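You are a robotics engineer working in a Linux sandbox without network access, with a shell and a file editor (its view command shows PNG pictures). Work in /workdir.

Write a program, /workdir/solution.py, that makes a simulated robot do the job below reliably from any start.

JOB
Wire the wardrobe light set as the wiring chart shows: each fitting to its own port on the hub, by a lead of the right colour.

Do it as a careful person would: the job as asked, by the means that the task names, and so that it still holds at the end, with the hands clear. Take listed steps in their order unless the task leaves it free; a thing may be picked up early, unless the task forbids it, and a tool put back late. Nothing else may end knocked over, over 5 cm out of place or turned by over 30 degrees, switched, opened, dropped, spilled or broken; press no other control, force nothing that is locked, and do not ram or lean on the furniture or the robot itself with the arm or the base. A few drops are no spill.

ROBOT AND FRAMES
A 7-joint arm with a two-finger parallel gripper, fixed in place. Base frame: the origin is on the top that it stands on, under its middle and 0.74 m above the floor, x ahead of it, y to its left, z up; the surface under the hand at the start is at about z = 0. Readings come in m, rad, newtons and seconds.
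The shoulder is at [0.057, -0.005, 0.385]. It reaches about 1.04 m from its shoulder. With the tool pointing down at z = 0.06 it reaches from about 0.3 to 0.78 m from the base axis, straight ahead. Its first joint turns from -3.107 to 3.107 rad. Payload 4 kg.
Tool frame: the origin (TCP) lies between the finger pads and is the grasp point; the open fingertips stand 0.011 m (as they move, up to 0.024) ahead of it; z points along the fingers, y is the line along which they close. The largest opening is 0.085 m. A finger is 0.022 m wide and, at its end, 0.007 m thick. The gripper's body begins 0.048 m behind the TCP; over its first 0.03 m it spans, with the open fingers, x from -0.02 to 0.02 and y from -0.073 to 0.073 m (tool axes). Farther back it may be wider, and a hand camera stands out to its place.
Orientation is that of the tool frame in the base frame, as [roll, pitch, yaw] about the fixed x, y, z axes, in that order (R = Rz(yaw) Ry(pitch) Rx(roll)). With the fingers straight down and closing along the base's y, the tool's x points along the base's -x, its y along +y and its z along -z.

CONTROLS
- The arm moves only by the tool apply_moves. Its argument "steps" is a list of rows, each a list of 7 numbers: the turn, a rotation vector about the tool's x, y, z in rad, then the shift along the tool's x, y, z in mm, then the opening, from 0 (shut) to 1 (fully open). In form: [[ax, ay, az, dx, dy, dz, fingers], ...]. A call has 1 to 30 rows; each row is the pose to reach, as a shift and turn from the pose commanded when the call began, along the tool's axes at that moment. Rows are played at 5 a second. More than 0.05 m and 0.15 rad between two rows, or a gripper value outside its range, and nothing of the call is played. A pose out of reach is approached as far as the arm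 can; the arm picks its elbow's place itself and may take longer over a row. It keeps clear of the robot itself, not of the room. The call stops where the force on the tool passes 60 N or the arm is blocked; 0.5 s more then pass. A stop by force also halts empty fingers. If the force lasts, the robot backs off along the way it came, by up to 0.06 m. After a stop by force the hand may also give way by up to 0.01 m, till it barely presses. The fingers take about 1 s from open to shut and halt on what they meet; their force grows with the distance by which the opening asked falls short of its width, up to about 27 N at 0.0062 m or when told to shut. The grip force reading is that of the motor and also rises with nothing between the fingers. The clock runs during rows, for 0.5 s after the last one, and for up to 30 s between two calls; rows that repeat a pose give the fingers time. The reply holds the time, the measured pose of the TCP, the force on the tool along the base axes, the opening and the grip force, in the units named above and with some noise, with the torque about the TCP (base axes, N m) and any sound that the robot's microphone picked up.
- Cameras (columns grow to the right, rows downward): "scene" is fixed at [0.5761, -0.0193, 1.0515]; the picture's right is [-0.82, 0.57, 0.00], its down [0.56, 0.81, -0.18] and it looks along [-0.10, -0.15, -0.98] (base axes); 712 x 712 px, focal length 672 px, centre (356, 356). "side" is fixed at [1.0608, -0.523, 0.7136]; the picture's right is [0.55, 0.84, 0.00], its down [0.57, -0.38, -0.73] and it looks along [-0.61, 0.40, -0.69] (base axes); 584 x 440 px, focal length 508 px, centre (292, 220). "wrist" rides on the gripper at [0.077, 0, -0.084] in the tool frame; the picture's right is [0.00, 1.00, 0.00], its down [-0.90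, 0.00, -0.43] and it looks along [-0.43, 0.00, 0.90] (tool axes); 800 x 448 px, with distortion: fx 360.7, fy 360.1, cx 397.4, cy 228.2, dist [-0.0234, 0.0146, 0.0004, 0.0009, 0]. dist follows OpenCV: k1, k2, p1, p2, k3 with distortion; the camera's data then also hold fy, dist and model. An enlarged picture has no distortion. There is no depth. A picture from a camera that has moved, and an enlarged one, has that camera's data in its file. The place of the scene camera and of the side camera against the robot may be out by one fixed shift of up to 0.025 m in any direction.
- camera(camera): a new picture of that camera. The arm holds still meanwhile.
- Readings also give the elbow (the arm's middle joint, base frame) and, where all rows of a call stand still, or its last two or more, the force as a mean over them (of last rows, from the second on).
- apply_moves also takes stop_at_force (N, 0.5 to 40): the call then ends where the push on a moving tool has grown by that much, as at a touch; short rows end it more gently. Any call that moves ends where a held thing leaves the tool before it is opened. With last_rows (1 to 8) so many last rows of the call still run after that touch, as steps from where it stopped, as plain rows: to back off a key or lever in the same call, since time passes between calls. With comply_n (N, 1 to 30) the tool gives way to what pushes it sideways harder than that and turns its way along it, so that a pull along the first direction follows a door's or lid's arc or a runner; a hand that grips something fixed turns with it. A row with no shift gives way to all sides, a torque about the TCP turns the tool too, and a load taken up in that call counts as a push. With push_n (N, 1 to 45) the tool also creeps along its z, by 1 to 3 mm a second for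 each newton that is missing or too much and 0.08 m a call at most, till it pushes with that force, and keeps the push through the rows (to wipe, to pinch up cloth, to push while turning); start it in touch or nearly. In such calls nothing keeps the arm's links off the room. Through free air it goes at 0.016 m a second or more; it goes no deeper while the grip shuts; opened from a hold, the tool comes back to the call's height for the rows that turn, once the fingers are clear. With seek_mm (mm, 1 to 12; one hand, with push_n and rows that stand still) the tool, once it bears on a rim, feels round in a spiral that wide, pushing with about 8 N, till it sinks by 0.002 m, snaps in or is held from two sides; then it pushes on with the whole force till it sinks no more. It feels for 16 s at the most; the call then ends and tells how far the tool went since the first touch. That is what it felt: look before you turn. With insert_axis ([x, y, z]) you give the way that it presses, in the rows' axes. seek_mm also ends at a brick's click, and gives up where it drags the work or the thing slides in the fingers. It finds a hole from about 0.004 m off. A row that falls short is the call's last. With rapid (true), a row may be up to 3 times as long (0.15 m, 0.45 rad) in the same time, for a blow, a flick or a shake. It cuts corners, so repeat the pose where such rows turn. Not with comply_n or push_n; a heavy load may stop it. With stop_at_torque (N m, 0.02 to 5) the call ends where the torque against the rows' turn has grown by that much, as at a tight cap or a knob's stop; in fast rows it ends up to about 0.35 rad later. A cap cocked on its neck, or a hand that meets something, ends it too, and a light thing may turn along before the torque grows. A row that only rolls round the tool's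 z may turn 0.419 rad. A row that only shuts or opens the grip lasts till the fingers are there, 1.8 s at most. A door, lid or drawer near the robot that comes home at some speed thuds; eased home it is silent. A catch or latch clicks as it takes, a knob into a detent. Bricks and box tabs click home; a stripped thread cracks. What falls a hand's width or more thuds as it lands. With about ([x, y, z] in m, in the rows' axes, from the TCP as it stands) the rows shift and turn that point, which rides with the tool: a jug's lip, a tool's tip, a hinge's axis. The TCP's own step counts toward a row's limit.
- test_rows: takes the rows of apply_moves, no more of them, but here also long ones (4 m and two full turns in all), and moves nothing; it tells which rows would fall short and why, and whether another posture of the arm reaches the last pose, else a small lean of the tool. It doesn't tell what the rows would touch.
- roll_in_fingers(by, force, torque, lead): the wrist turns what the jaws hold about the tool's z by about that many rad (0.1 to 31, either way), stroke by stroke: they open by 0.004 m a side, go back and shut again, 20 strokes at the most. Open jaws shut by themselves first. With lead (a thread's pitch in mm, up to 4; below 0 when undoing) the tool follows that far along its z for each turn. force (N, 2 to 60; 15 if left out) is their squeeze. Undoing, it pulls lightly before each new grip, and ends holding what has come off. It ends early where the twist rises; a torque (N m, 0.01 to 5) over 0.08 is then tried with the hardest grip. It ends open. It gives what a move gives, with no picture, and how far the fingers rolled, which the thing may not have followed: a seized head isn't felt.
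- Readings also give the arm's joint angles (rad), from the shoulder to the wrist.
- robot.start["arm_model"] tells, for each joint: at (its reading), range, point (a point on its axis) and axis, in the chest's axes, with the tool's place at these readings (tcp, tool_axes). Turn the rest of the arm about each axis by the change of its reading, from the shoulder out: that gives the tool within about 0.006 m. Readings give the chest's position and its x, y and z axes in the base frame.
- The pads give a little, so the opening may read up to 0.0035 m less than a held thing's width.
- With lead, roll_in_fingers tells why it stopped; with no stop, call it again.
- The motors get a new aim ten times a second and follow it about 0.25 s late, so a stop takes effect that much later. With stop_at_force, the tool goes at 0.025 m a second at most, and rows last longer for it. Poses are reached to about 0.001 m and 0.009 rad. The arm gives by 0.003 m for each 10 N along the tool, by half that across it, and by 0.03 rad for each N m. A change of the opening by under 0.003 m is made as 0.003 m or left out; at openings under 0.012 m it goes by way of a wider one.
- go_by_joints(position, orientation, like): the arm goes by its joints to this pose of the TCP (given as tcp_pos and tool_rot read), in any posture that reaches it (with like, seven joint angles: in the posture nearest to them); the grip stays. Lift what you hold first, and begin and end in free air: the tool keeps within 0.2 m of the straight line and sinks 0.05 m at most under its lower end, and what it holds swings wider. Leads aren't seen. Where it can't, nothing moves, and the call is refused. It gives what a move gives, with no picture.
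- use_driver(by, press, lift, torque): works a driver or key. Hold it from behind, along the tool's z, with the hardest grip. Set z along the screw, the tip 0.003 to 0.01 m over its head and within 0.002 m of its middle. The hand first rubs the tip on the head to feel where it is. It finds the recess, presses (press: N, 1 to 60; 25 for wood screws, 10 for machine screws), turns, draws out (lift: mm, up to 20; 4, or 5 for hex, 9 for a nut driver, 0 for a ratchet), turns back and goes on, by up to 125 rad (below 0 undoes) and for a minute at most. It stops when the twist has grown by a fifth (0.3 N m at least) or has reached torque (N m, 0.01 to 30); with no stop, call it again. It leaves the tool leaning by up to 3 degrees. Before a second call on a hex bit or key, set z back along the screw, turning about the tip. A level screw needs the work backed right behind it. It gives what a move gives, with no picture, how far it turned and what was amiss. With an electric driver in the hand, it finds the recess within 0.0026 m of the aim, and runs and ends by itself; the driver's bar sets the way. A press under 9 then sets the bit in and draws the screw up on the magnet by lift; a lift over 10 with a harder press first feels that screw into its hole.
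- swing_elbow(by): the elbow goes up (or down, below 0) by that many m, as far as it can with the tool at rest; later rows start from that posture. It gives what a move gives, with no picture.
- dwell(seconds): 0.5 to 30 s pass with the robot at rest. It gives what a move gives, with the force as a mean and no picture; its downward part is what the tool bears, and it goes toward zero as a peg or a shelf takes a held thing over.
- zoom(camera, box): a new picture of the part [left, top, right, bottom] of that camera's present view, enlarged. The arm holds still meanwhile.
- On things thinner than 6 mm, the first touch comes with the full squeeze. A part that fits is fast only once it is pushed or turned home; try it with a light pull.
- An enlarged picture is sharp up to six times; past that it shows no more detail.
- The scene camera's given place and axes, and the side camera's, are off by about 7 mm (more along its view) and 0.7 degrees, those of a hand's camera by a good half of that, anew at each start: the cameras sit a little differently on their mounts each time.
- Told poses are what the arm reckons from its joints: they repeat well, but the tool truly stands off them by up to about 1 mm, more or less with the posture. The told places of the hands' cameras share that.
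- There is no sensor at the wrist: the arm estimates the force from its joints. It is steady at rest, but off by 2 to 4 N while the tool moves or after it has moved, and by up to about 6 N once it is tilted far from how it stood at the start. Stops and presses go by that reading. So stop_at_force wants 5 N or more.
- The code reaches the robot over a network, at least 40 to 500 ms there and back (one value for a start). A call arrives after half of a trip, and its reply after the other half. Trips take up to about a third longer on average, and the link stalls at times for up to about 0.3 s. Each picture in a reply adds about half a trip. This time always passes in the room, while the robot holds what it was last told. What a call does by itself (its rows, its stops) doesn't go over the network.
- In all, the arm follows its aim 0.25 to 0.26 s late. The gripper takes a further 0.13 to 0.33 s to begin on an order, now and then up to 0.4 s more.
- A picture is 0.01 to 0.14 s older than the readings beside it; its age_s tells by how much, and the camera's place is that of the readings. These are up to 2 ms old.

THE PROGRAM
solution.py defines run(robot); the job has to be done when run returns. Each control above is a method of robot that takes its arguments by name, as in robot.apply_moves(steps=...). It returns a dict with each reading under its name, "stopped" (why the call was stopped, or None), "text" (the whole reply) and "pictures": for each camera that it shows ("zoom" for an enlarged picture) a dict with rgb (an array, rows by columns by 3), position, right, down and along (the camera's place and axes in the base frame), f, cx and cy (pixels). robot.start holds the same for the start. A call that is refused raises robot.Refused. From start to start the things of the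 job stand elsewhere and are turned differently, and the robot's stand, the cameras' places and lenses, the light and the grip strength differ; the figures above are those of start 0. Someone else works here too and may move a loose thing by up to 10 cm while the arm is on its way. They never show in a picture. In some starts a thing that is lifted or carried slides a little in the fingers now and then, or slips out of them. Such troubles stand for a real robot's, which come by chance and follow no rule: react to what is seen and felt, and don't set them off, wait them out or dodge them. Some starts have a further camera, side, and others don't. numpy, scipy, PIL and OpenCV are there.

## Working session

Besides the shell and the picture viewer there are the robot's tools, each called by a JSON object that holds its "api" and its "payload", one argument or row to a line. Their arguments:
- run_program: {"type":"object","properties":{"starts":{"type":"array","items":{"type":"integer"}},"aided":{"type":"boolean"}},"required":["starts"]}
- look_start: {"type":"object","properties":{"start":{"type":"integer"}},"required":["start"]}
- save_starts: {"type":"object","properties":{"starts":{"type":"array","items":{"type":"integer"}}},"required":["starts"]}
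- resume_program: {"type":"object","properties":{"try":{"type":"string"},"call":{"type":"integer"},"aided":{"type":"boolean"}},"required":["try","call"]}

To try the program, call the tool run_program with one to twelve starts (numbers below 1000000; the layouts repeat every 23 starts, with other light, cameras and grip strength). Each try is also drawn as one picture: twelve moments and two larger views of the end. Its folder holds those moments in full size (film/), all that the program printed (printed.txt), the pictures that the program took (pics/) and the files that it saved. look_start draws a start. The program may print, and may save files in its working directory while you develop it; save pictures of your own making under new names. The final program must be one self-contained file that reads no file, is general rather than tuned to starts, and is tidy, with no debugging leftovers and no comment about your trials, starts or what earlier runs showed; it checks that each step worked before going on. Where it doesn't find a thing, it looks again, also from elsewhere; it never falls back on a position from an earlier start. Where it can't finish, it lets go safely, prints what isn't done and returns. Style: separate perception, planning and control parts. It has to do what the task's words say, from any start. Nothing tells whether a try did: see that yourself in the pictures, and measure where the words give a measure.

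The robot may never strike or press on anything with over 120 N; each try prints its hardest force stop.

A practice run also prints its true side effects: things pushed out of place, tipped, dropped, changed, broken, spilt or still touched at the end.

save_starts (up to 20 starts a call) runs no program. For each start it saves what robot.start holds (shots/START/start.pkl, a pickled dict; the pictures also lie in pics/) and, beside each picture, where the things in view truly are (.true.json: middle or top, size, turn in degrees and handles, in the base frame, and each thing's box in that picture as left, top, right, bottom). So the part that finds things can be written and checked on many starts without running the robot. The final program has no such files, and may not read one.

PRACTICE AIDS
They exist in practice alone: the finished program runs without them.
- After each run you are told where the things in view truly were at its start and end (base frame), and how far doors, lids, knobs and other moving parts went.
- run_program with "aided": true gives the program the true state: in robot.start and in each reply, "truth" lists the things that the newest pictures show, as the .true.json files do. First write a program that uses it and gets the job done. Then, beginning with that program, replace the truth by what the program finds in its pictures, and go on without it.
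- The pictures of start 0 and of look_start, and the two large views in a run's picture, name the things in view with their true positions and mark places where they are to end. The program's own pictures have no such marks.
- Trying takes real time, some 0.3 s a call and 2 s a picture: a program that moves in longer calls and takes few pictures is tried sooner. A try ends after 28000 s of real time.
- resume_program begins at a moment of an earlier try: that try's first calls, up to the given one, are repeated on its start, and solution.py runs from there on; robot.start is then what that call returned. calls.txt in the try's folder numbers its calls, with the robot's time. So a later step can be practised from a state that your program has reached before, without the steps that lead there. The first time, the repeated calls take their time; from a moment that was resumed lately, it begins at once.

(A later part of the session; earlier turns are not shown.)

```bash
cd /workdir/dev; cat src/50_paths.py
```

```text
# ----------------------------------------------------------------------------
# Planning: the arm and its paths
# ----------------------------------------------------------------------------

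def hand_rot(forward, pitch=0.0, roll=0.0):
    """The tool's axes with the fingers down and the camera behind; a positive pitch leans the wrist forward."""
    back, side = -unit(forward), level(np.cross(UP, forward))
    return np.c_[back, side, np.cross(back, side)] @ turn([roll, 0, 0]) @ turn([0, pitch, 0])


def wrist_of(pose):
    return pose.pos - WRIST_LENGTH * pose.rot[..., 2]


def line(start, end, stride=0.04):
    """Poses along the straight way from start to end."""
    count = int(max(norm(end.pos - start.pos) / stride, start.angle_to(end) / 0.13)) + 1
    return [start.toward(end, (k + 1) / count) for k in range(count)]


def split_at(path, pose):
    """The parts of a path before and beyond the pose on it that is nearest to a pose."""
    nearest = np.argmin([norm(other.pos - pose.pos) + 0.2 * other.angle_to(pose) for other in path])
    return path[:nearest], path[nearest + 1:] or path[-1:]


class Chain:
    """The arm's kinematics, for many postures at once."""

    STIFFNESS = np.array([1300, 1300, 600, 600, 300, 300, 300])

    def __init__(self, start):
        model, chest = start["arm_model"], Pose(np.array(start["chest position"]), np.array(start["chest axes"]).T)
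        self.points, self.axes = chest.outer(model["point"]), unit(model["axis"] @ chest.rot.T)
        self.at, (self.low, self.high) = np.array(model["at"]), np.array(model["range"]).T
        self.tool, self.shoulder = tool_pose(start), at_height(self.points[0], self.points[1, 2])

    def forward(self, joints):
        """The tool's places and axes, the joints' places and the Jacobians."""
        rot, shift = np.tile(np.eye(3), (len(joints), 1, 1)), np.zeros((len(joints), 3))
        points, axes = [], []
        for point, axis, angles in zip(self.points, self.axes, (joints - self.at).T):
            points.append(rot @ point + shift)
            axes.append(rot @ axis)
            rot = rot @ turn(np.outer(angles, axis))
            shift = points[-1] - rot @ point
        points, axes, pos = np.stack(points, 1), np.stack(axes, 1), rot @ self.tool.pos + shift
        return pos, rot @ self.tool.rot, points, np.dstack([np.cross(axes, pos[:, None] - points), axes]).swapaxes(1, 2)

    def step(self, joints, pos, rot):
        """The least joint motions toward the tool poses, and how far off those were."""
        now_pos, now_rot, _, jacobian = self.forward(joints)
        error = np.c_[pos - now_pos, turn_vector(rot @ now_rot.swapaxes(1, 2))]
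        across = jacobian.swapaxes(1, 2)
        return (across @ np.linalg.solve(jacobian @ across + 1e-5 * np.eye(6), error[..., None]))[..., 0], norm(error)

    def margin(self, joints):
        return np.minimum(joints - self.low, self.high - joints).min(-1)

    def postures(self, pose):
        """Postures that reach a pose: the elbow swung to several places, shoulder and wrist either way round."""
        def ball_joint(rot):
            first, middle = bearing(rot[:, 2]), np.arccos(np.clip(rot[2, 2], -1, 1))
            last = -bearing((turn([0, -middle, 0]) @ turn(-first * UP) @ rot)[:, 0])
            return np.array([[first, middle, last], [first + np.pi, -middle, last + np.pi]])

        upper, fore = norm(self.points[3] - self.shoulder), norm(self.points[5] - self.points[3])
        offset = wrist_of(pose) - self.shoulder
        bend = np.arccos(np.clip((offset @ offset - upper ** 2 - fore ** 2) / (2 * upper * fore), -1, 1))
        dip = np.arccos(unit(offset)[2]) - np.arctan2(fore * np.sin(bend), upper + fore * np.cos(bend))
        hand = pose.rot @ self.forward(np.zeros((1, 7)))[1][0].T
        joints = []
        for swing in np.linspace(-1.1, 1.1, 11):
            upper_arm = turn(swing * unit(offset)) @ turn(bearing(offset) * UP) @ turn([0, dip, 0])
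            joints += [np.r_[shoulder, bend, wrist * [-1, 1, 1]] for shoulder in ball_joint(upper_arm)
                       for wrist in ball_joint(turn([0, -bend, 0]) @ upper_arm.T @ hand)]
        joints = np.array(joints)
        for _ in range(3):
            change, error = self.step(joints, pose.pos, pose.rot)
            joints = wrapped(joints + change)
        return joints[(error < 1e-3) & (self.margin(joints) > 0.08) & (np.abs(joints[:, 0] - bearing(offset)) < 1.9)]

    def give(self, joints, force, moment):
        """The shift and the turn by which the aim must lead the tool for it to exert a force and a moment."""
        jacobian = self.forward(joints[None])[3][0]
        return np.split(jacobian / self.STIFFNESS @ jacobian.T @ np.r_[force, moment], 2)


class Room:
    """What stands on the table, as boxes, each with its frame."""

    def __init__(self, kit=None, chart=None, plugged=()):
        self.boxes = [(BASE, box) for box in STAND_BOXES]
        self.screens = list(self.boxes)
        if kit is not None:
            half = CHART_HALF_WIDTH + (0.01 if chart else 0.15)
            board = np.array([[-half, 0, -0.16], [half, CHART_LENGTH + 0.01, 0.008]])
            self.screens.append((chart or chart_frame(kit), board))
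            batten = np.array([BATTEN_BOX[0], at_height(BATTEN_BOX[1], FITTING_BOXES[0][1, 2])])
            self.boxes = self.screens + [(kit, PLATE_BOX), (kit, HUB_BOX), (kit, batten)]
            self.boxes += [(kit, PORTS[port] + MM * np.array([[-7, -40, -20], [7, 0, 7]])) for port in plugged]

    def distance(self, points):
        local = {frame: frame.inner(points) for frame in {frame for frame, _ in self.boxes}}
        return np.min([box_distance(local[frame], box) for frame, box in self.boxes], 0)

    def clearances(self, pos, rot):
        """The room round the hand's body and round its fingers, at each tool pose."""
        points = pos[:, None] + np.vstack([HAND_BALLS[:, :3], FINGER_POINTS]) @ rot.swapaxes(1, 2)
        distances = np.minimum(self.distance(points), points[..., 2] + 0.004)
        return (distances[:, :len(HAND_BALLS)] - HAND_BALLS[:, 3]).min(1), distances[:, len(HAND_BALLS):].min(1)

    def arm_clearance(self, joint_points):
        shoulder, elbow, wrist = (joint_points[:, k] for k in (1, 3, 5))
        points = np.concatenate([np.linspace(shoulder, elbow, 8)[3:-1], np.linspace(elbow, wrist, 5)])
        return np.minimum(self.distance(points), points[..., 2] - 0.12).min(0) - 0.055


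@dataclass(eq=False)
class Plan:
    """Poses to go through, poses that must be possible afterwards, a cost, and what was chosen."""
    path: list
    onward: list = field(default_factory=list)
    cost: float = 0.0
    choice: object = None


class Paths:
    """Shapes paths for the hand and tries them out on the arm's model."""

    NEAREST, FARTHEST, HIGH = 0.256, 0.722, 0.44

    def __init__(self, chain):
        self.chain, self.room, self.shunned = chain, Room(), np.zeros((0, 7))

    def shun(self, joints, pose):
        """Keep later paths away from where the arm was held up on its way from a posture to a pose."""
        change, _ = self.chain.step(joints[None], pose.pos, pose.rot)
        self.shunned = np.vstack([self.shunned, joints + 0.15 * unit(change)])

    def possible(self, *poses):
        """Whether all these poses are within reach and leave the hand free."""
        poses = Pose(np.array([pose.pos for pose in poses]), np.array([pose.rot for pose in poses]))
        reach = norm(wrist_of(poses) - self.chain.shoulder)
        if reach.min() < self.NEAREST or reach.max() > self.FARTHEST:
            return False
        body, fingers = self.room.clearances(poses.pos, poses.rot)
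        return body.min() > 0.003 and fingers.min() > 0

    def strain(self, pose):
        """The cost of working near the limits of the arm's reach."""
        reach = norm(wrist_of(pose) - self.chain.shoulder)
        return 2 * ramp(min(reach - self.NEAREST, self.FARTHEST - reach), 0.03, 0) ** 2

    def within_reach(self, pose):
        """The pose, moved toward or away from the arm's base as far as the arm needs."""
        offset = wrist_of(pose) - self.chain.shoulder
        limits = np.array([self.NEAREST + 0.01, self.FARTHEST - 0.015])
        radii = np.sqrt(np.maximum(limits ** 2 - offset[2] ** 2, 0.24 ** 2))
        return pose.shifted((np.clip(norm(offset[:2]), *radii) - norm(offset[:2])) * level(offset))

    def raised(self, pose, height):
        return pose if pose.pos[2] >= height else self.within_reach(Pose(at_height(pose.pos, height), pose.rot))

    def sweep(self, start, end, spin=0.0, gentle=False):
        """Poses on which the wrist goes round the base while the hand spins by about the angle given."""
        def coordinates(pose):
            offset, tilt = wrist_of(pose) - self.chain.shoulder, np.cross(pose.rot[:, 2], UP)
            lean = unit(tilt) * np.arctan2(norm(tilt), -pose.rot[2, 2])
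            facing = bearing(-turn(-lean) @ pose.rot[:, 0])
            return np.r_[norm(offset), np.arcsin(unit(offset)[2]), bearing(offset), facing, lean]

        def poses_at(shares):
            values = first + np.outer(0.5 - 0.5 * np.cos(np.pi * shares) if gentle else shares, last - first)
            reach, rise, around, spins = values[:, :4].T
            rots = turn(values[:, 4:]) @ turn(np.outer(spins, UP)) @ hand_rot(heading(0.0))
            wrists = (reach * np.cos(rise))[:, None] * heading(around) + np.outer(reach * np.sin(rise), UP)
            return self.chain.shoulder + wrists + WRIST_LENGTH * rots[..., 2], rots

        first, last = coordinates(start), coordinates(end)
        last[3] = first[3] + spin + wrapped(last[3] - first[3] - spin)
        places, rots = poses_at(np.linspace(0, 1, 21))
        strides, swings = norm(np.diff(places, axis=0)), norm(turn_vector(rots[1:] @ rots[:-1].swapaxes(1, 2)))
        count = int(np.ceil(20 * max(strides.max() / 0.044, swings.max() / 0.135) - 0.01))
        return [Pose(*pair) for pair in zip(*poses_at(np.arange(1, count + 1) / count))] if count else []

    def route(self, *poses, gentle=False):
        return [pose for start, end in zip(poses, poses[1:]) for pose in self.sweep(start, end, gentle=gentle)]

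    def transits(self, start, end, heights=(0.15, 0.36), gentle=False):
        """Ways up, across and down from start to end: at each height, with the hand spun either way round."""
        tops = {max(height, min(start.pos[2], end.pos[2])): (self.raised(start, height), self.raised(end, height))
                for height in heights}
        return [self.sweep(start, up) + self.sweep(up, over, spin, gentle) + self.sweep(over, end)
                for up, over in tops.values() for spin in (np.pi, -np.pi)]

    def rehearse(self, postures, plans):
        """The cost of following each plan from its posture; infinite where the arm cannot.

        What lies further ahead is less certain, so there the joints must keep more slack.
        """
        def slack(joints, pos, rot):
            body, fingers = self.room.clearances(pos, rot)
            body = np.minimum(body, self.room.arm_clearance(self.chain.forward(joints)[2]))
            wrist_bend, apart = np.abs(joints[:, 5]), norm(joints[:, None] - self.shunned).min(1, initial=1)
            return np.c_[(self.chain.margin(joints) - 0.02) / 0.3, body / 0.03, fingers / MM,
                         (wrist_bend - 0.05) / 0.5, (apart - 0.2) / 0.2]

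        paths = [plan.path + plan.onward for plan in plans]
        joints, lengths = np.array(postures, float), np.array([len(path) for path in paths])
        certain = np.array([len(plan.path) + 1 for plan in plans])
        least = np.ones((len(paths), 5))
        floor = np.minimum(slack(joints, *self.chain.forward(joints)[:2]) - 0.05, 0)
        alive = np.ones(len(paths), bool)
        for row in range(lengths.max()):
            live = np.flatnonzero(alive & (row < lengths))
            if not len(live):
                break
            pos, rot = np.array([paths[k][row].pos for k in live]), np.array([paths[k][row].rot for k in live])
            moved = joints[live]
            for share in (0.5, 1, 1):
                change, error = self.chain.step(moved, pos, rot)
                moved = moved + share * change
            now = slack(moved, pos, rot)
            floor[certain == row] = [0.08, 0, 0, 0.3, 0]
            alive[live] = (error < 0.02) & (np.abs(moved - joints[live]).max(1) < 0.6) & (now >= floor[live]).all(1)
            joints[live], least[live] = moved, np.minimum(least[live], now)
        costs = lengths / 40 + (1 - least) ** 2 @ [2, 2, 1, 2.5, 2] + [plan.cost for plan in plans]
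        return np.where(alive, costs, np.inf)

    def best(self, joints, plans):
        """The cheapest plan that the arm can follow from its posture, or None."""
        if not plans:
            return None
        costs = self.rehearse([joints] * len(plans), plans)
        return replace(plans[costs.argmin()], cost=costs.min()) if np.isfinite(costs.min()) else None

    def direct_approach(self, pose, joints, plans):
        """The best of the plans, with the way to its first pose put before it."""
        return self.best(joints, [replace(plan, path=transit + plan.path)
                                  for plan in plans for transit in self.transits(pose, plan.path[0])])

    def changeovers(self, joints, plans):
        """Pairs of a plan that begins high up and the posture to begin it in, the best first."""
        pairs = []
        for plan in plans:
            high = self.raised(plan.path[0], self.HIGH)
            lowered = replace(plan, path=[high] + self.sweep(high, plan.path[0]) + plan.path)
            pairs += [(lowered, posture) for posture in self.chain.postures(high)]
        if not pairs:
            return []
        postures = np.array([posture for _, posture in pairs])
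        costs = self.rehearse(postures, [plan for plan, _ in pairs])
        costs += 2 + 0.1 * np.abs(postures - joints).max(1) + 0.3 * np.abs(postures[:, 2])
        costs[self.room.arm_clearance(self.chain.forward(postures)[2]) < 0.01] = np.inf
        return [(replace(pairs[k][0], cost=costs[k]), postures[k])
                for k in np.argsort(costs)[:6] if np.isfinite(costs[k])]
```

```bash
cd /workdir/dev; cat src/60_tasks.py
```

```text
# ----------------------------------------------------------------------------
# Planning: views, grasps and carries
# ----------------------------------------------------------------------------

class Viewpoints:
    """Many poses of the hand round a place, and what its camera would see from each."""

    def __init__(self, paths, around, mount, lens, count=7000):
        chance = np.random.default_rng(0)
        pos = around.outer(chance.uniform([-0.55, -0.38, 0.16], [0.55, 0.15, 0.46], (count, 3)))
        rot = (turn(at_height(chance.uniform(-0.35, 0.35, (count, 2)), 0))
               @ turn(np.outer(chance.uniform(-np.pi, np.pi, count), UP)) @ hand_rot(heading(0.0)))
        offset = wrist_of(Pose(pos, rot)) - paths.chain.shoulder
        usable = ((norm(offset[:, :2]) > 0.27) & (norm(offset) < 0.7) & (np.abs(bearing(offset) + 0.4) < 2.0)
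                  & (np.minimum(*paths.room.clearances(pos, rot)) > 0.05))
        self.pos, self.rot, self.paths, self.lens = pos[usable], rot[usable], paths, lens
        self.eyes, self.axes = self.pos + self.rot @ mount.pos, self.rot @ mount.rot

    def sharpness(self, views, places, normal):
        """Pixels to a millimetre for each view and place; less on a slant, zero out of sight."""
        rays = np.float32(places) - np.float32(self.eyes[views, None])
        local = rays @ np.float32(self.axes[views])
        slopes = local[..., :2] / np.maximum(local[..., 2:], 1e-3)
        shown = (np.abs(slopes) < 0.93 * self.lens.centre / self.lens.focal).all(-1)
        shown &= ~behind_gripper(slopes * [0.7, 1] + [0, 0.03], 0.0)
        return shown * np.maximum(-unit(rays) @ normal, 0) ** 2 * MM * self.lens.focal[0] / norm(rays)

    def plans(self, places, normal, merit, unlike=()):
        """Plans for the views of these places with the highest merit(sharpness), and unlike earlier poses."""
        novelty = np.ones(len(self.pos))
        for pose in unlike:
            difference = 0.5 * norm(turn_vector(self.rot @ pose.rot.T)) + 2 * norm(self.pos - pose.pos)
            novelty = np.minimum(novelty, difference)
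        views = np.argsort(-novelty * merit(self.sharpness(slice(None), places, normal)))[:150]
        hidden = np.any([box_between(frame.inner(self.eyes[views, None]), frame.inner(places + 0.012 * normal), box)
                         for frame, box in self.paths.room.boxes], 0)
        merits = novelty[views] * merit(self.sharpness(views, places, normal) * ~hidden)
        poses = [Pose(self.pos[view], self.rot[view]) for view in views]
        return [Plan([poses[k]], cost=5 * (1 - merits[k] / merits.max()), choice=merits[k])
                for k in np.argsort(-merits)[:16] if merits[k] > 0]


def sharp_up_to(enough):
    """The merit of views that show many places, where more sharpness than enough does not count."""
    return lambda sharpness: np.minimum(sharpness, enough).sum(1)


@dataclass(eq=False)
class Hold:
    """A piece by which a lead can be taken; ahead is the length of lead from there to the wanted plug."""
    piece: Piece
    cord: Cord
    ahead: float
    clutter: float


def zone_distance(kit, wires, places):
    """How far places lie outside the room that these wires' cords take up once they are plugged in."""
    def core(wire):
        left, right = np.sort(PORTS[[wire.hub, wire.fitting], 0])
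        half = max((right - left) / 2 - 0.035, 0.015)
        return np.array([[-half, -0.07, -1], [half, 0.09, 1]]) + [(left + right) / 2, 0, 0]

    return np.min([box_distance(kit.inner(places), core(wire)) for wire in wires], 0) - 0.06


class Holds:
    """The holds that a scene offers, as options: triples of a cost, a wire and a hold."""

    DOUBTFUL = 20

    def __init__(self, scene, wires):
        self.scene, self.wires = scene, wires
        self.wired = [wire for wire in wires if {wire.hub, wire.fitting} <= scene.seated.keys()]

    def lies_in(self, places, wires):
        return bool(wires) and zone_distance(self.scene.table.kit, wires, places).min() < 0

    def may_be_wired(self, cord, place):
        """Whether what shows at a place of a cord may be a lead that is done, which seams in the map can double."""
        def by_port(plug):
            return any(norm(plug.centre - seated.plug.centre) < 0.05 for seated in self.scene.seated.values())

        if cord.far_plug:
            return by_port(cord.plug) and by_port(cord.far_plug)
        return self.lies_in(place, [wire for wire in self.wired if wire.colour == cord.plug.colour])

    def on_plug(self, cord):
        plug = replace(cord.plug, centre=self.scene.table.resting_place(cord.plug.centre, BODY_RADIUS))
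        return Hold(plug, cord, 0.0, clutter(self.scene.leads_at, cord.plug))

    def on_cord(self, cord, toward_plug=True):
        """Holds along a cord, for fetching the plug that it was followed from or else the one at its far end."""
        scene, colour = self.scene, cord.plug.colour
        for k in range(6, len(cord.points) - 6, 3):
            chord, length = cord.points[k - 2] - cord.points[k + 2], k * Cord.STEP - TAIL_END
            piece = Piece(colour, cord.points[k], unit(chord if toward_plug else -chord), False)
            shows = cord_likeness(partial(scene.colour_at, colour=colour), piece.centre, piece.axis) > 0.2
            if shows and not self.may_be_wired(cord, piece.centre):
                yield Hold(replace(piece, centre=scene.table.resting_place(piece.centre, CORD_RADIUS)), cord,
                           length if toward_plug else LEAD_LENGTH - length, clutter(scene.leads_at, piece))

    def first_ends(self, wires, burying):
        """Options to plug a spare lead in for one of the wires, or to move one out of their way.

        burying is the cost of laying a wire over another lead.
        """
        def hindering(wire, besides):
            return [cord for cord in spare if self.lies_in(cord.whole(), [wire]) and not cord.may_be(besides)]

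        def strangers(wire, besides):
            return sum(cord.plug.colour != wire.colour for cord in hindering(wire, besides))

        in_ports = [cord.plug for cord in self.scene.seated.values()]
        spare = [cord for cord in self.scene.loose if cord.far_plug not in in_ports and len(cord.points) > 8
                 and not self.may_be_wired(cord, cord.plug.centre)]
        options = [(self.DOUBTFUL, wire, self.on_plug(cord)) for cord in self.scene.loose for wire in wires
                   if cord not in spare and cord.far_plug not in in_ports and wire.colour == cord.plug.colour]
        for cord in spare:
            crossed = 1.5 * self.scene.crossings(cord) - self.lies_in(cord.whole(), self.wires)
            uses = [(crossed + burying * any(hindering(wire, cord)), wire)
                    for wire in wires if wire.colour == cord.plug.colour]
            clearings = [(crossed + bool(uses) + 0.5 * strangers(wire, cord), wire)
                         for wire in wires if self.lies_in(cord.whole(), [wire])]
            options += [(cost, wire, self.on_plug(cord)) for cost, wire in uses]
            if moves := uses + clearings:
                cost, wire = min(moves, key=itemgetter(0))
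                options += [(cost + 8 * abs(hold.ahead - LEAD_LENGTH / 2), wire, hold) for hold in self.on_cord(cord)]
        return options

    def free_end(self, wire, anchor, earlier, expected):
        """Options to take the free end of the lead in the anchor port, which was laid out since the earlier scene."""
        def evidence(cord):
            to_anchor = cord.far_plug is not None and norm(cord.far_plug.centre - seated.plug.centre) < 0.05
            arrived = mean_cover(earlier.leads_at, cord.plug.centre, cord.plug.axis, [-9, 0, 9], [-3, 0, 3]) < 0.6
            signs = [(2, to_anchor), (2, seated.far_plug is cord.plug), (-2, cord.far_plug and not to_anchor),
                     (1, arrived), (1, expected is not None and norm(cord.plug.centre - expected) < 0.1),
                     (0.5, len(cord.points) > 15), (0.5, norm(cord.points[-1] - seated.plug.centre) < 0.12),
                     (-0.9, self.may_be_wired(cord, cord.plug.centre))]
            return sum(weight for weight, sign in signs if sign)

        seated = self.scene.seated[anchor]
        near = [cord for cord in self.scene.loose if norm(cord.plug.centre - seated.plug.centre) < LEAD_LENGTH + 0.03]
        belief, cord = max(((evidence(cord), cord) for cord in near), key=itemgetter(0), default=(0, None))
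        holds = [self.on_plug(cord), *self.on_cord(cord)] if belief > 1 else self.on_cord(seated, toward_plug=False)
        return [(8 * hold.ahead + 6 * ramp(hold.ahead, 0.15, 0.2) + self.DOUBTFUL * (belief < 3), wire, hold)
                for hold in holds if 0 <= hold.ahead < 0.29]


def plug_grasp(plug, pitch):
    """The fingers astride a plug's body, their tips just above what it lies on and its front free."""
    under, rot = BODY_RADIUS - 0.8 * MM - FINGER_HALF * abs(np.sin(pitch)), hand_rot(plug.axis, pitch)
    tips = plug.at(-3 * MM - 9 * MM * max(pitch, 0)) + under * hand_rot(plug.axis)[:, 2]
    return Pose(tips - FINGERTIP * rot[:, 2], rot)


def cord_grasp(kit, cord, forward, pitch):
    """The fingers astride a cord with their lowest part, which reaches past it or down to what it lies on."""
    rot = hand_rot(forward, pitch)
    pinch = Pose(cord.centre - rot @ [0.8 * FINGER_HALF * np.clip(5 * -rot[2, 0], -1, 1), 0, FINGERTIP], rot)
    lowest = pinch.outer([[-FINGER_HALF, 0, FINGERTIP], [FINGER_HALF, 0, FINGERTIP]])[:, 2].min()
    return pinch.shifted(-min(lowest - support_height(kit, cord.centre) + 0.5 * MM, 6 * MM) * UP)


def backed_off(tool, by):
    return tool.shifted(-by * tool.rot[:, 2])


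def fingertip_depth(held):
    """How far the fingertips reach below a held piece that is level."""
    return ((held.centre - FINGER_POINTS) @ hand_rot(heading(0.0), pitch_of(held))[2]).max()


def in_tool(piece, tool):
    return replace(piece, centre=tool.inner(piece.centre), axis=piece.axis @ tool.rot)


def pitch_of(held):
    return np.arctan(held.axis[2] / held.axis[0])


def holding_at(held, centre, forward, roll=0.0):
    """The tool's pose that puts a held piece at a place, pointing forward."""
    rot = hand_rot(-np.sign(held.axis[0]) * forward, pitch_of(held), roll)
    return Pose(centre - rot @ held.centre, rot)


class Layouts(NamedTuple):
    """Ways to lay a lead down: it hangs, touches the table and is drawn out to the hand's end place.

    There the held piece points forward, the wanted plug lies at its spot and the cord along its trail.
    """
    hang: float
    touches: np.ndarray
    ends: np.ndarray
    forwards: np.ndarray
    spots: np.ndarray
    trails: np.ndarray


class Carries:
    """Plans how leads are taken up, carried to the ports and laid down."""

    STAND_OFF, OVER_KIT, HANGING = 15 * MM, 0.125, 0.46
    PLUG_PITCHES = (0.0, 0.12, -0.12, 0.24, -0.24, 0.34, -0.34)
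    CORD_PITCHES = (0.0, 0.25, -0.25, 0.5, -0.5, 0.7, -0.7, 0.85, -0.85)

    def __init__(self, paths, kit, wires):
        self.paths, self.kit, self.wires, self.inward = paths, kit, wires, kit.rot[:, 1]

    def mouth(self, port):
        return self.kit.outer(PORTS[port])

    def seat(self, mouth, held, roll):
        return holding_at(held, mouth - SEATED * self.inward, self.inward, roll)

    def holding(self, held, place, height, forward):
        """The pose that holds a piece over a place, pointing forward, or as near to it as the arm can."""
        return self.paths.within_reach(holding_at(held, at_height(place, height), forward))

    def rolls(self, port, held):
        """The least rolls of the hand about a held plug with which it can work at a port."""
        def workable(roll):
            seat = self.seat(self.mouth(port), held, roll)
            aim = norm(wrist_of(seat.shifted(0.025 * self.inward)) - self.paths.chain.shoulder)
            return (self.paths.NEAREST < aim < self.paths.FARTHEST
                    and self.paths.possible(seat, seat.shifted(-0.028 * self.inward)))

        return list(itertools.islice(filter(workable, sorted(np.linspace(-0.48, 0.48, 13), key=abs)), 2))

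    def descent(self, port, held, roll):
        """The pose over a port, the way down to just before it, and the way on into it."""
        seat = self.seat(self.mouth(port), held, roll)
        before = seat.shifted(-self.STAND_OFF * self.inward)
        over = self.paths.within_reach(before.shifted(0.06 * UP - 0.01 * self.inward))
        return over, self.paths.sweep(over, before), [seat]

    def close_views(self, grasp):
        """Two poses from which the hand's camera looks straight down at a grasp, and from one side."""
        offset = grasp.pos - self.paths.chain.shoulder
        aside = 0.055 * np.sign((0.45 * level(offset) - offset) @ grasp.rot[:, 1])
        return [self.paths.within_reach(Pose(grasp.outer(offset), grasp.rot))
                for offset in ([-0.05, 0, -0.115], [-0.015, aside, -0.115])]

    def revisits(self, port):
        """Plans that bring the hand over a plug in its port, so that it can press it."""
        plans = []
        for pitch in self.PLUG_PITCHES:
            plug = Piece("", self.mouth(port) - SEATED * self.inward, self.inward)
            held = in_tool(plug, plug_grasp(plug, pitch))
            for roll in self.rolls(port, held):
                seat = self.seat(self.mouth(port), held, roll)
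                path = [backed_off(seat, 0.06), backed_off(seat, 0.03)]
                onward = line(path[-1], seat.shifted(-0.025 * self.inward)) + [seat]
                plans.append(Plan(path, onward, 4 * abs(pitch) + 3 * abs(roll), roll))
        return plans

    def awkwardness(self, places):
        """The cost of having to take a plug up from each place."""
        radius = norm((places - self.paths.chain.shoulder)[..., :2])
        return (6 * ramp(radius, 0.32, 0.2) ** 2 + 6 * ramp(radius, 0.6, 0.76) ** 2
                + 6 * ramp(box_distance(at_height(places, 0.08), STAND_BOXES[0]), 0.09, 0.02) ** 2)

    def landings(self, room, port, next_port):
        """Costs and places before a port over which to let a lead's hanging plug down."""
        mouth, side = at_height(self.mouth(port), 0), np.sign(PORTS[next_port, 0] - PORTS[port, 0])
        angles, runs = lattice(np.linspace(-1.5, 1.5, 31), [0.2, 0.24, 0.28]).reshape(-1, 2).T
        aways = heading(bearing(-self.inward) + angles)
        spots = np.array([mouth + (runs + further)[:, None] * aways @ turn(aside * UP)
                          for aside in (-0.2, 0, 0.2) for further in (0.01, 0.055, 0.1)])
        by_stand = box_distance(at_height(np.linspace(mouth, spots.mean(0), 8), 0.08), STAND_BOXES[0]).min(0)
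        costs = (np.mean(14 * ramp(room(spots), 0.06, -0.02) ** 2 + 2 * self.awkwardness(spots), 0)
                 + 4 * ramp(by_stand, 0.04, -0.02) ** 2 + 0.5 * np.abs(angles - 0.4 * side) + 5 * np.abs(runs - 0.24))
        chosen = []
        for _ in range(3):
            k = costs.argmin()
            chosen.append((costs[k], mouth + runs[k] * aways[k]))
            costs[np.abs(angles - angles[k]) < 0.35] = np.inf
        return chosen

    def hoists(self, start, over):
        """Ways to lift a lead clear of the table and to swing it over to a pose."""
        lifted = self.paths.raised(start, over.pos[2])
        rise = self.paths.route(start, self.paths.raised(start, min(start.pos[2] + 0.1, over.pos[2])), lifted)
        return [rise + self.paths.sweep(lifted, over, spin, gentle=True) for spin in (np.pi, -np.pi)]

    def loose_carries(self, start, held, port, landings):
        """Plans that hang a lead from its plug and lay it out toward a port, so that the other plug lies free."""
        plans = []
        for roll, (cost, landing) in itertools.product(self.rolls(port, held), landings):
            over_port, down, onward = self.descent(port, held, roll)
            forward = level(self.mouth(port) - landing)
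            over, touch = (self.holding(held, landing, z, forward) for z in (self.HANGING, LEAD_LENGTH - 0.055))
            laying, free_end = self.paths.route(over, touch, over_port) + down, at_height(touch.pos, 0) - 0.07 * forward
            plans += [Plan(hoist + laying, onward, cost + 3 * abs(roll), (roll, free_end))
                      for hoist in self.hoists(start, over)]
        return plans

    def tethered_carries(self, start, held, port, anchor):
        """Plans that bring the free plug of a lead, seated in the anchor port, round to another port.

        Turning the plug against the way that it travels leaves a loop in the cord, which costs extra.
        """
        forward, span = level(start.rot @ held.axis), PORTS[port, 0] - PORTS[anchor, 0]
        offset = at_height(start.outer(held.centre) - self.mouth(anchor), 0)
        eased = self.paths.within_reach(start.shifted(0.06 * UP - 0.01 * unit(offset)))
        lifted = self.holding(held, self.mouth(anchor) + min(norm(offset), 0.25) * unit(offset), self.OVER_KIT, forward)
        facing = self.holding(held, self.kit.outer([PORTS[port, 0], -0.08, 0]), self.OVER_KIT, self.inward)
        rise, bent = self.paths.route(start, eased, lifted), wrapped(bearing(forward) - bearing(-self.inward))
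        plans = []
        for roll, way in itertools.product(self.rolls(port, held), (1, -1)):
            over_port, down, onward = self.descent(port, held, roll)
            swing = self.paths.sweep(lifted, facing, way * np.pi - bent) + self.paths.sweep(facing, over_port)
            plans.append(Plan(rise + swing + down, onward, 3 * abs(roll) + 20 * max(-way * span, 0), (roll, None)))
        return plans

    def leashed(self, start, path, held, anchor, length):
        """The path, drawn in where it would pull on a lead that is held this far from its plug in the anchor port."""
        tail = self.mouth(anchor) + (TAIL_END - SEATED) * self.inward
        offsets = [pose.outer(held.centre) - tail for pose in [start, *path]]
        radius = max(length + TAIL_END - 0.02, norm(offsets[0]) - 3 * MM)
        return [pose.shifted(-max(norm(offset) - radius, 0) * unit(offset)) for pose, offset in zip(path, offsets[1:])]

    def layouts(self, ahead, anchor, count=4000):
        """Many ways to lay down a lead that is held this far from the wanted plug."""
        chance = np.random.default_rng(0)
        if anchor is None:
            ends = self.kit.outer(chance.uniform(*WORK_AREA, (count, 3)))
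            ways, hang = heading(chance.uniform(-np.pi, np.pi, count)), max(ahead, LEAD_LENGTH - ahead)
            forwards = ways if ahead < 0.1 else np.cross(UP, ways) * chance.choice([-1, 1], (count, 1))
        else:
            forwards = heading(bearing(-self.inward) + chance.uniform(-1.5, 1.5, count))
            runs = (LEAD_LENGTH - ahead) * chance.uniform(0.55, 0.9, (count, 1))
            ends = at_height(self.mouth(anchor), 0) + runs * forwards
            ways, hang = -forwards, min(ahead, 0.6 * (LEAD_LENGTH - ahead))
        touches = ends - 0.8 * np.clip(hang - 0.04, 0, 0.3) * ways
        spots = ends + ahead * forwards if ahead < 0.1 else ends - (ahead - 0.04) * ways
        return Layouts(hang, touches, ends, forwards, spots, np.linspace(ends, ends - hang * ways, 8))

    def hindrance(self, layouts, scene, room):
        """The cost of a loose lead's lying near an edge, on other things or where wires are to go."""
        trails = layouts.trails
        return (8 * ramp(scene.edge_distance(trails).min(0), 0.08, 0.02)
                + 50 * box_distance(self.kit.inner(layouts.spots), WORK_AREA)
                + 5 * ramp(self.paths.room.distance(at_height(trails, 0.06)).min(0), 0.12, 0.02) ** 2
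                + 2 * ramp(room(trails), 0.04, 0.0).mean(0)
                + 12 * ramp(zone_distance(self.kit, self.wires, trails).min(0), 0.08, 0.0) ** 2
                + ramp(np.abs(self.kit.inner(trails)[..., 0]), 0.3, 0.1).mean(0))

    def parkings(self, start, held, ahead, scene, room, anchor):
        """Plans that lay a held lead down so that the plug ahead comes to lie free and within easy reach."""
        hang, touches, ends, forwards, spots, _ = layouts = self.layouts(ahead, anchor)
        costs = (10 * ramp(room(spots), 0.08, -0.02) ** 2 + self.awkwardness(spots) + 0.5 * self.awkwardness(ends)
                 + 3 * ramp(room(ends), 0.02, 0.0) + norm(touches - start.pos))
        if anchor is None:
            costs += self.hindrance(layouts, scene, room) + 0.5 * self.awkwardness(touches)
        else:
            slack = LEAD_LENGTH - ahead - norm(ends - self.mouth(anchor))
            dragged = (start.pos - ends) @ (start.rot @ held.axis)
            costs += 8 * slack + 6 * ramp(dragged, 0.2, 0) * (ahead > hang + 0.03)
        hanging = max(hang + 0.065 * (anchor is None), self.OVER_KIT), max(hang - 0.02, 0.06)
        plans = []
        for _ in range(8):
            k = costs.argmin()
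            over, touch = (self.holding(held, touches[k], z, forwards[k]) for z in hanging)
            low, end = (self.holding(held, ends[k], z, forwards[k]) for z in (0.04, fingertip_depth(held) + 5 * MM))
            for hoist in self.hoists(start, over):
                path = hoist + self.paths.route(over, touch, low, end)
                if anchor is not None:
                    path = self.leashed(start, path, held, anchor, LEAD_LENGTH - ahead)
                plans.append(Plan(path, cost=costs[k], choice=spots[k]))
            costs[norm(ends - ends[k]) + 0.1 * norm(forwards - forwards[k]) < 0.06] = np.inf
        return plans

    def lowerings(self, start, anchor):
        """Plans that simply lower the hand to the table before the kit, turned as it is."""
        def lowered(place):
            return Pose(at_height(place, 0.008 - (FINGER_POINTS @ start.rot[2]).min()), start.rot)

        home = start.pos if anchor is None else self.mouth(anchor)
        places = self.kit.outer(grid(np.linspace(-0.4, 0.4, 9), [-0.02, -0.1, -0.16, -0.24]))
        return [Plan(transit, cost=5 * ramp(zone_distance(self.kit, self.wires, place), 0.1, -0.05), choice=place)
                for place in places if norm((place - home)[:2]) < 0.3 and self.paths.possible(lowered(place))
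                for transit in self.paths.transits(start, lowered(place), heights=[0.15])]

    def grasps(self, piece):
        """Costs and poses of the grasps of a piece that are within reach and leave the hand free, the best first."""
        if piece.is_plug:
            grasps = [(5 * abs(pitch), plug_grasp(piece, pitch)) for pitch in self.PLUG_PITCHES]
        else:
            grasps = [(3 * abs(pitch) + abs(skew),
                       cord_grasp(self.kit, piece, way * turn(skew * UP) @ piece.axis, pitch))
                      for way, pitch, skew in itertools.product((1, -1), self.CORD_PITCHES, (0, -0.45, 0.45))
                      if abs(skew) <= abs(pitch)]
        return sorted(((cost + self.paths.strain(grasp), grasp) for cost, grasp in grasps
                       if self.paths.possible(grasp, backed_off(grasp, 0.05))), key=itemgetter(0))

    def viewings(self, piece, carries, count):
        """Plans to look closely at a piece, so that one of its best grasps and carries(grasp, held) can follow."""
        plans = []
        for cost, grasp in self.grasps(piece)[:count]:
            first, second = self.close_views(grasp)
            taking = self.paths.route(first, second, backed_off(grasp, 0.05), grasp)
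            plans += [Plan([first], taking + carry.path + carry.onward, cost + carry.cost, second)
                      for carry in carries(grasp, in_tool(piece, grasp))]
        return plans

    def takings(self, start, piece, carries):
        """Plans that lead to just over a grasp, which is their choice, from which the piece can be carried."""
        plans = []
        for cost, grasp in self.grasps(piece)[:12]:
            if start.angle_to(grasp) < 1.2:
                path = self.paths.route(start, backed_off(grasp, 0.05), backed_off(grasp, 0.015))
                plans += [Plan(path, [grasp] + carry.path + carry.onward, cost + carry.cost, grasp)
                          for carry in carries(grasp, in_tool(piece, grasp))]
        return plans
```

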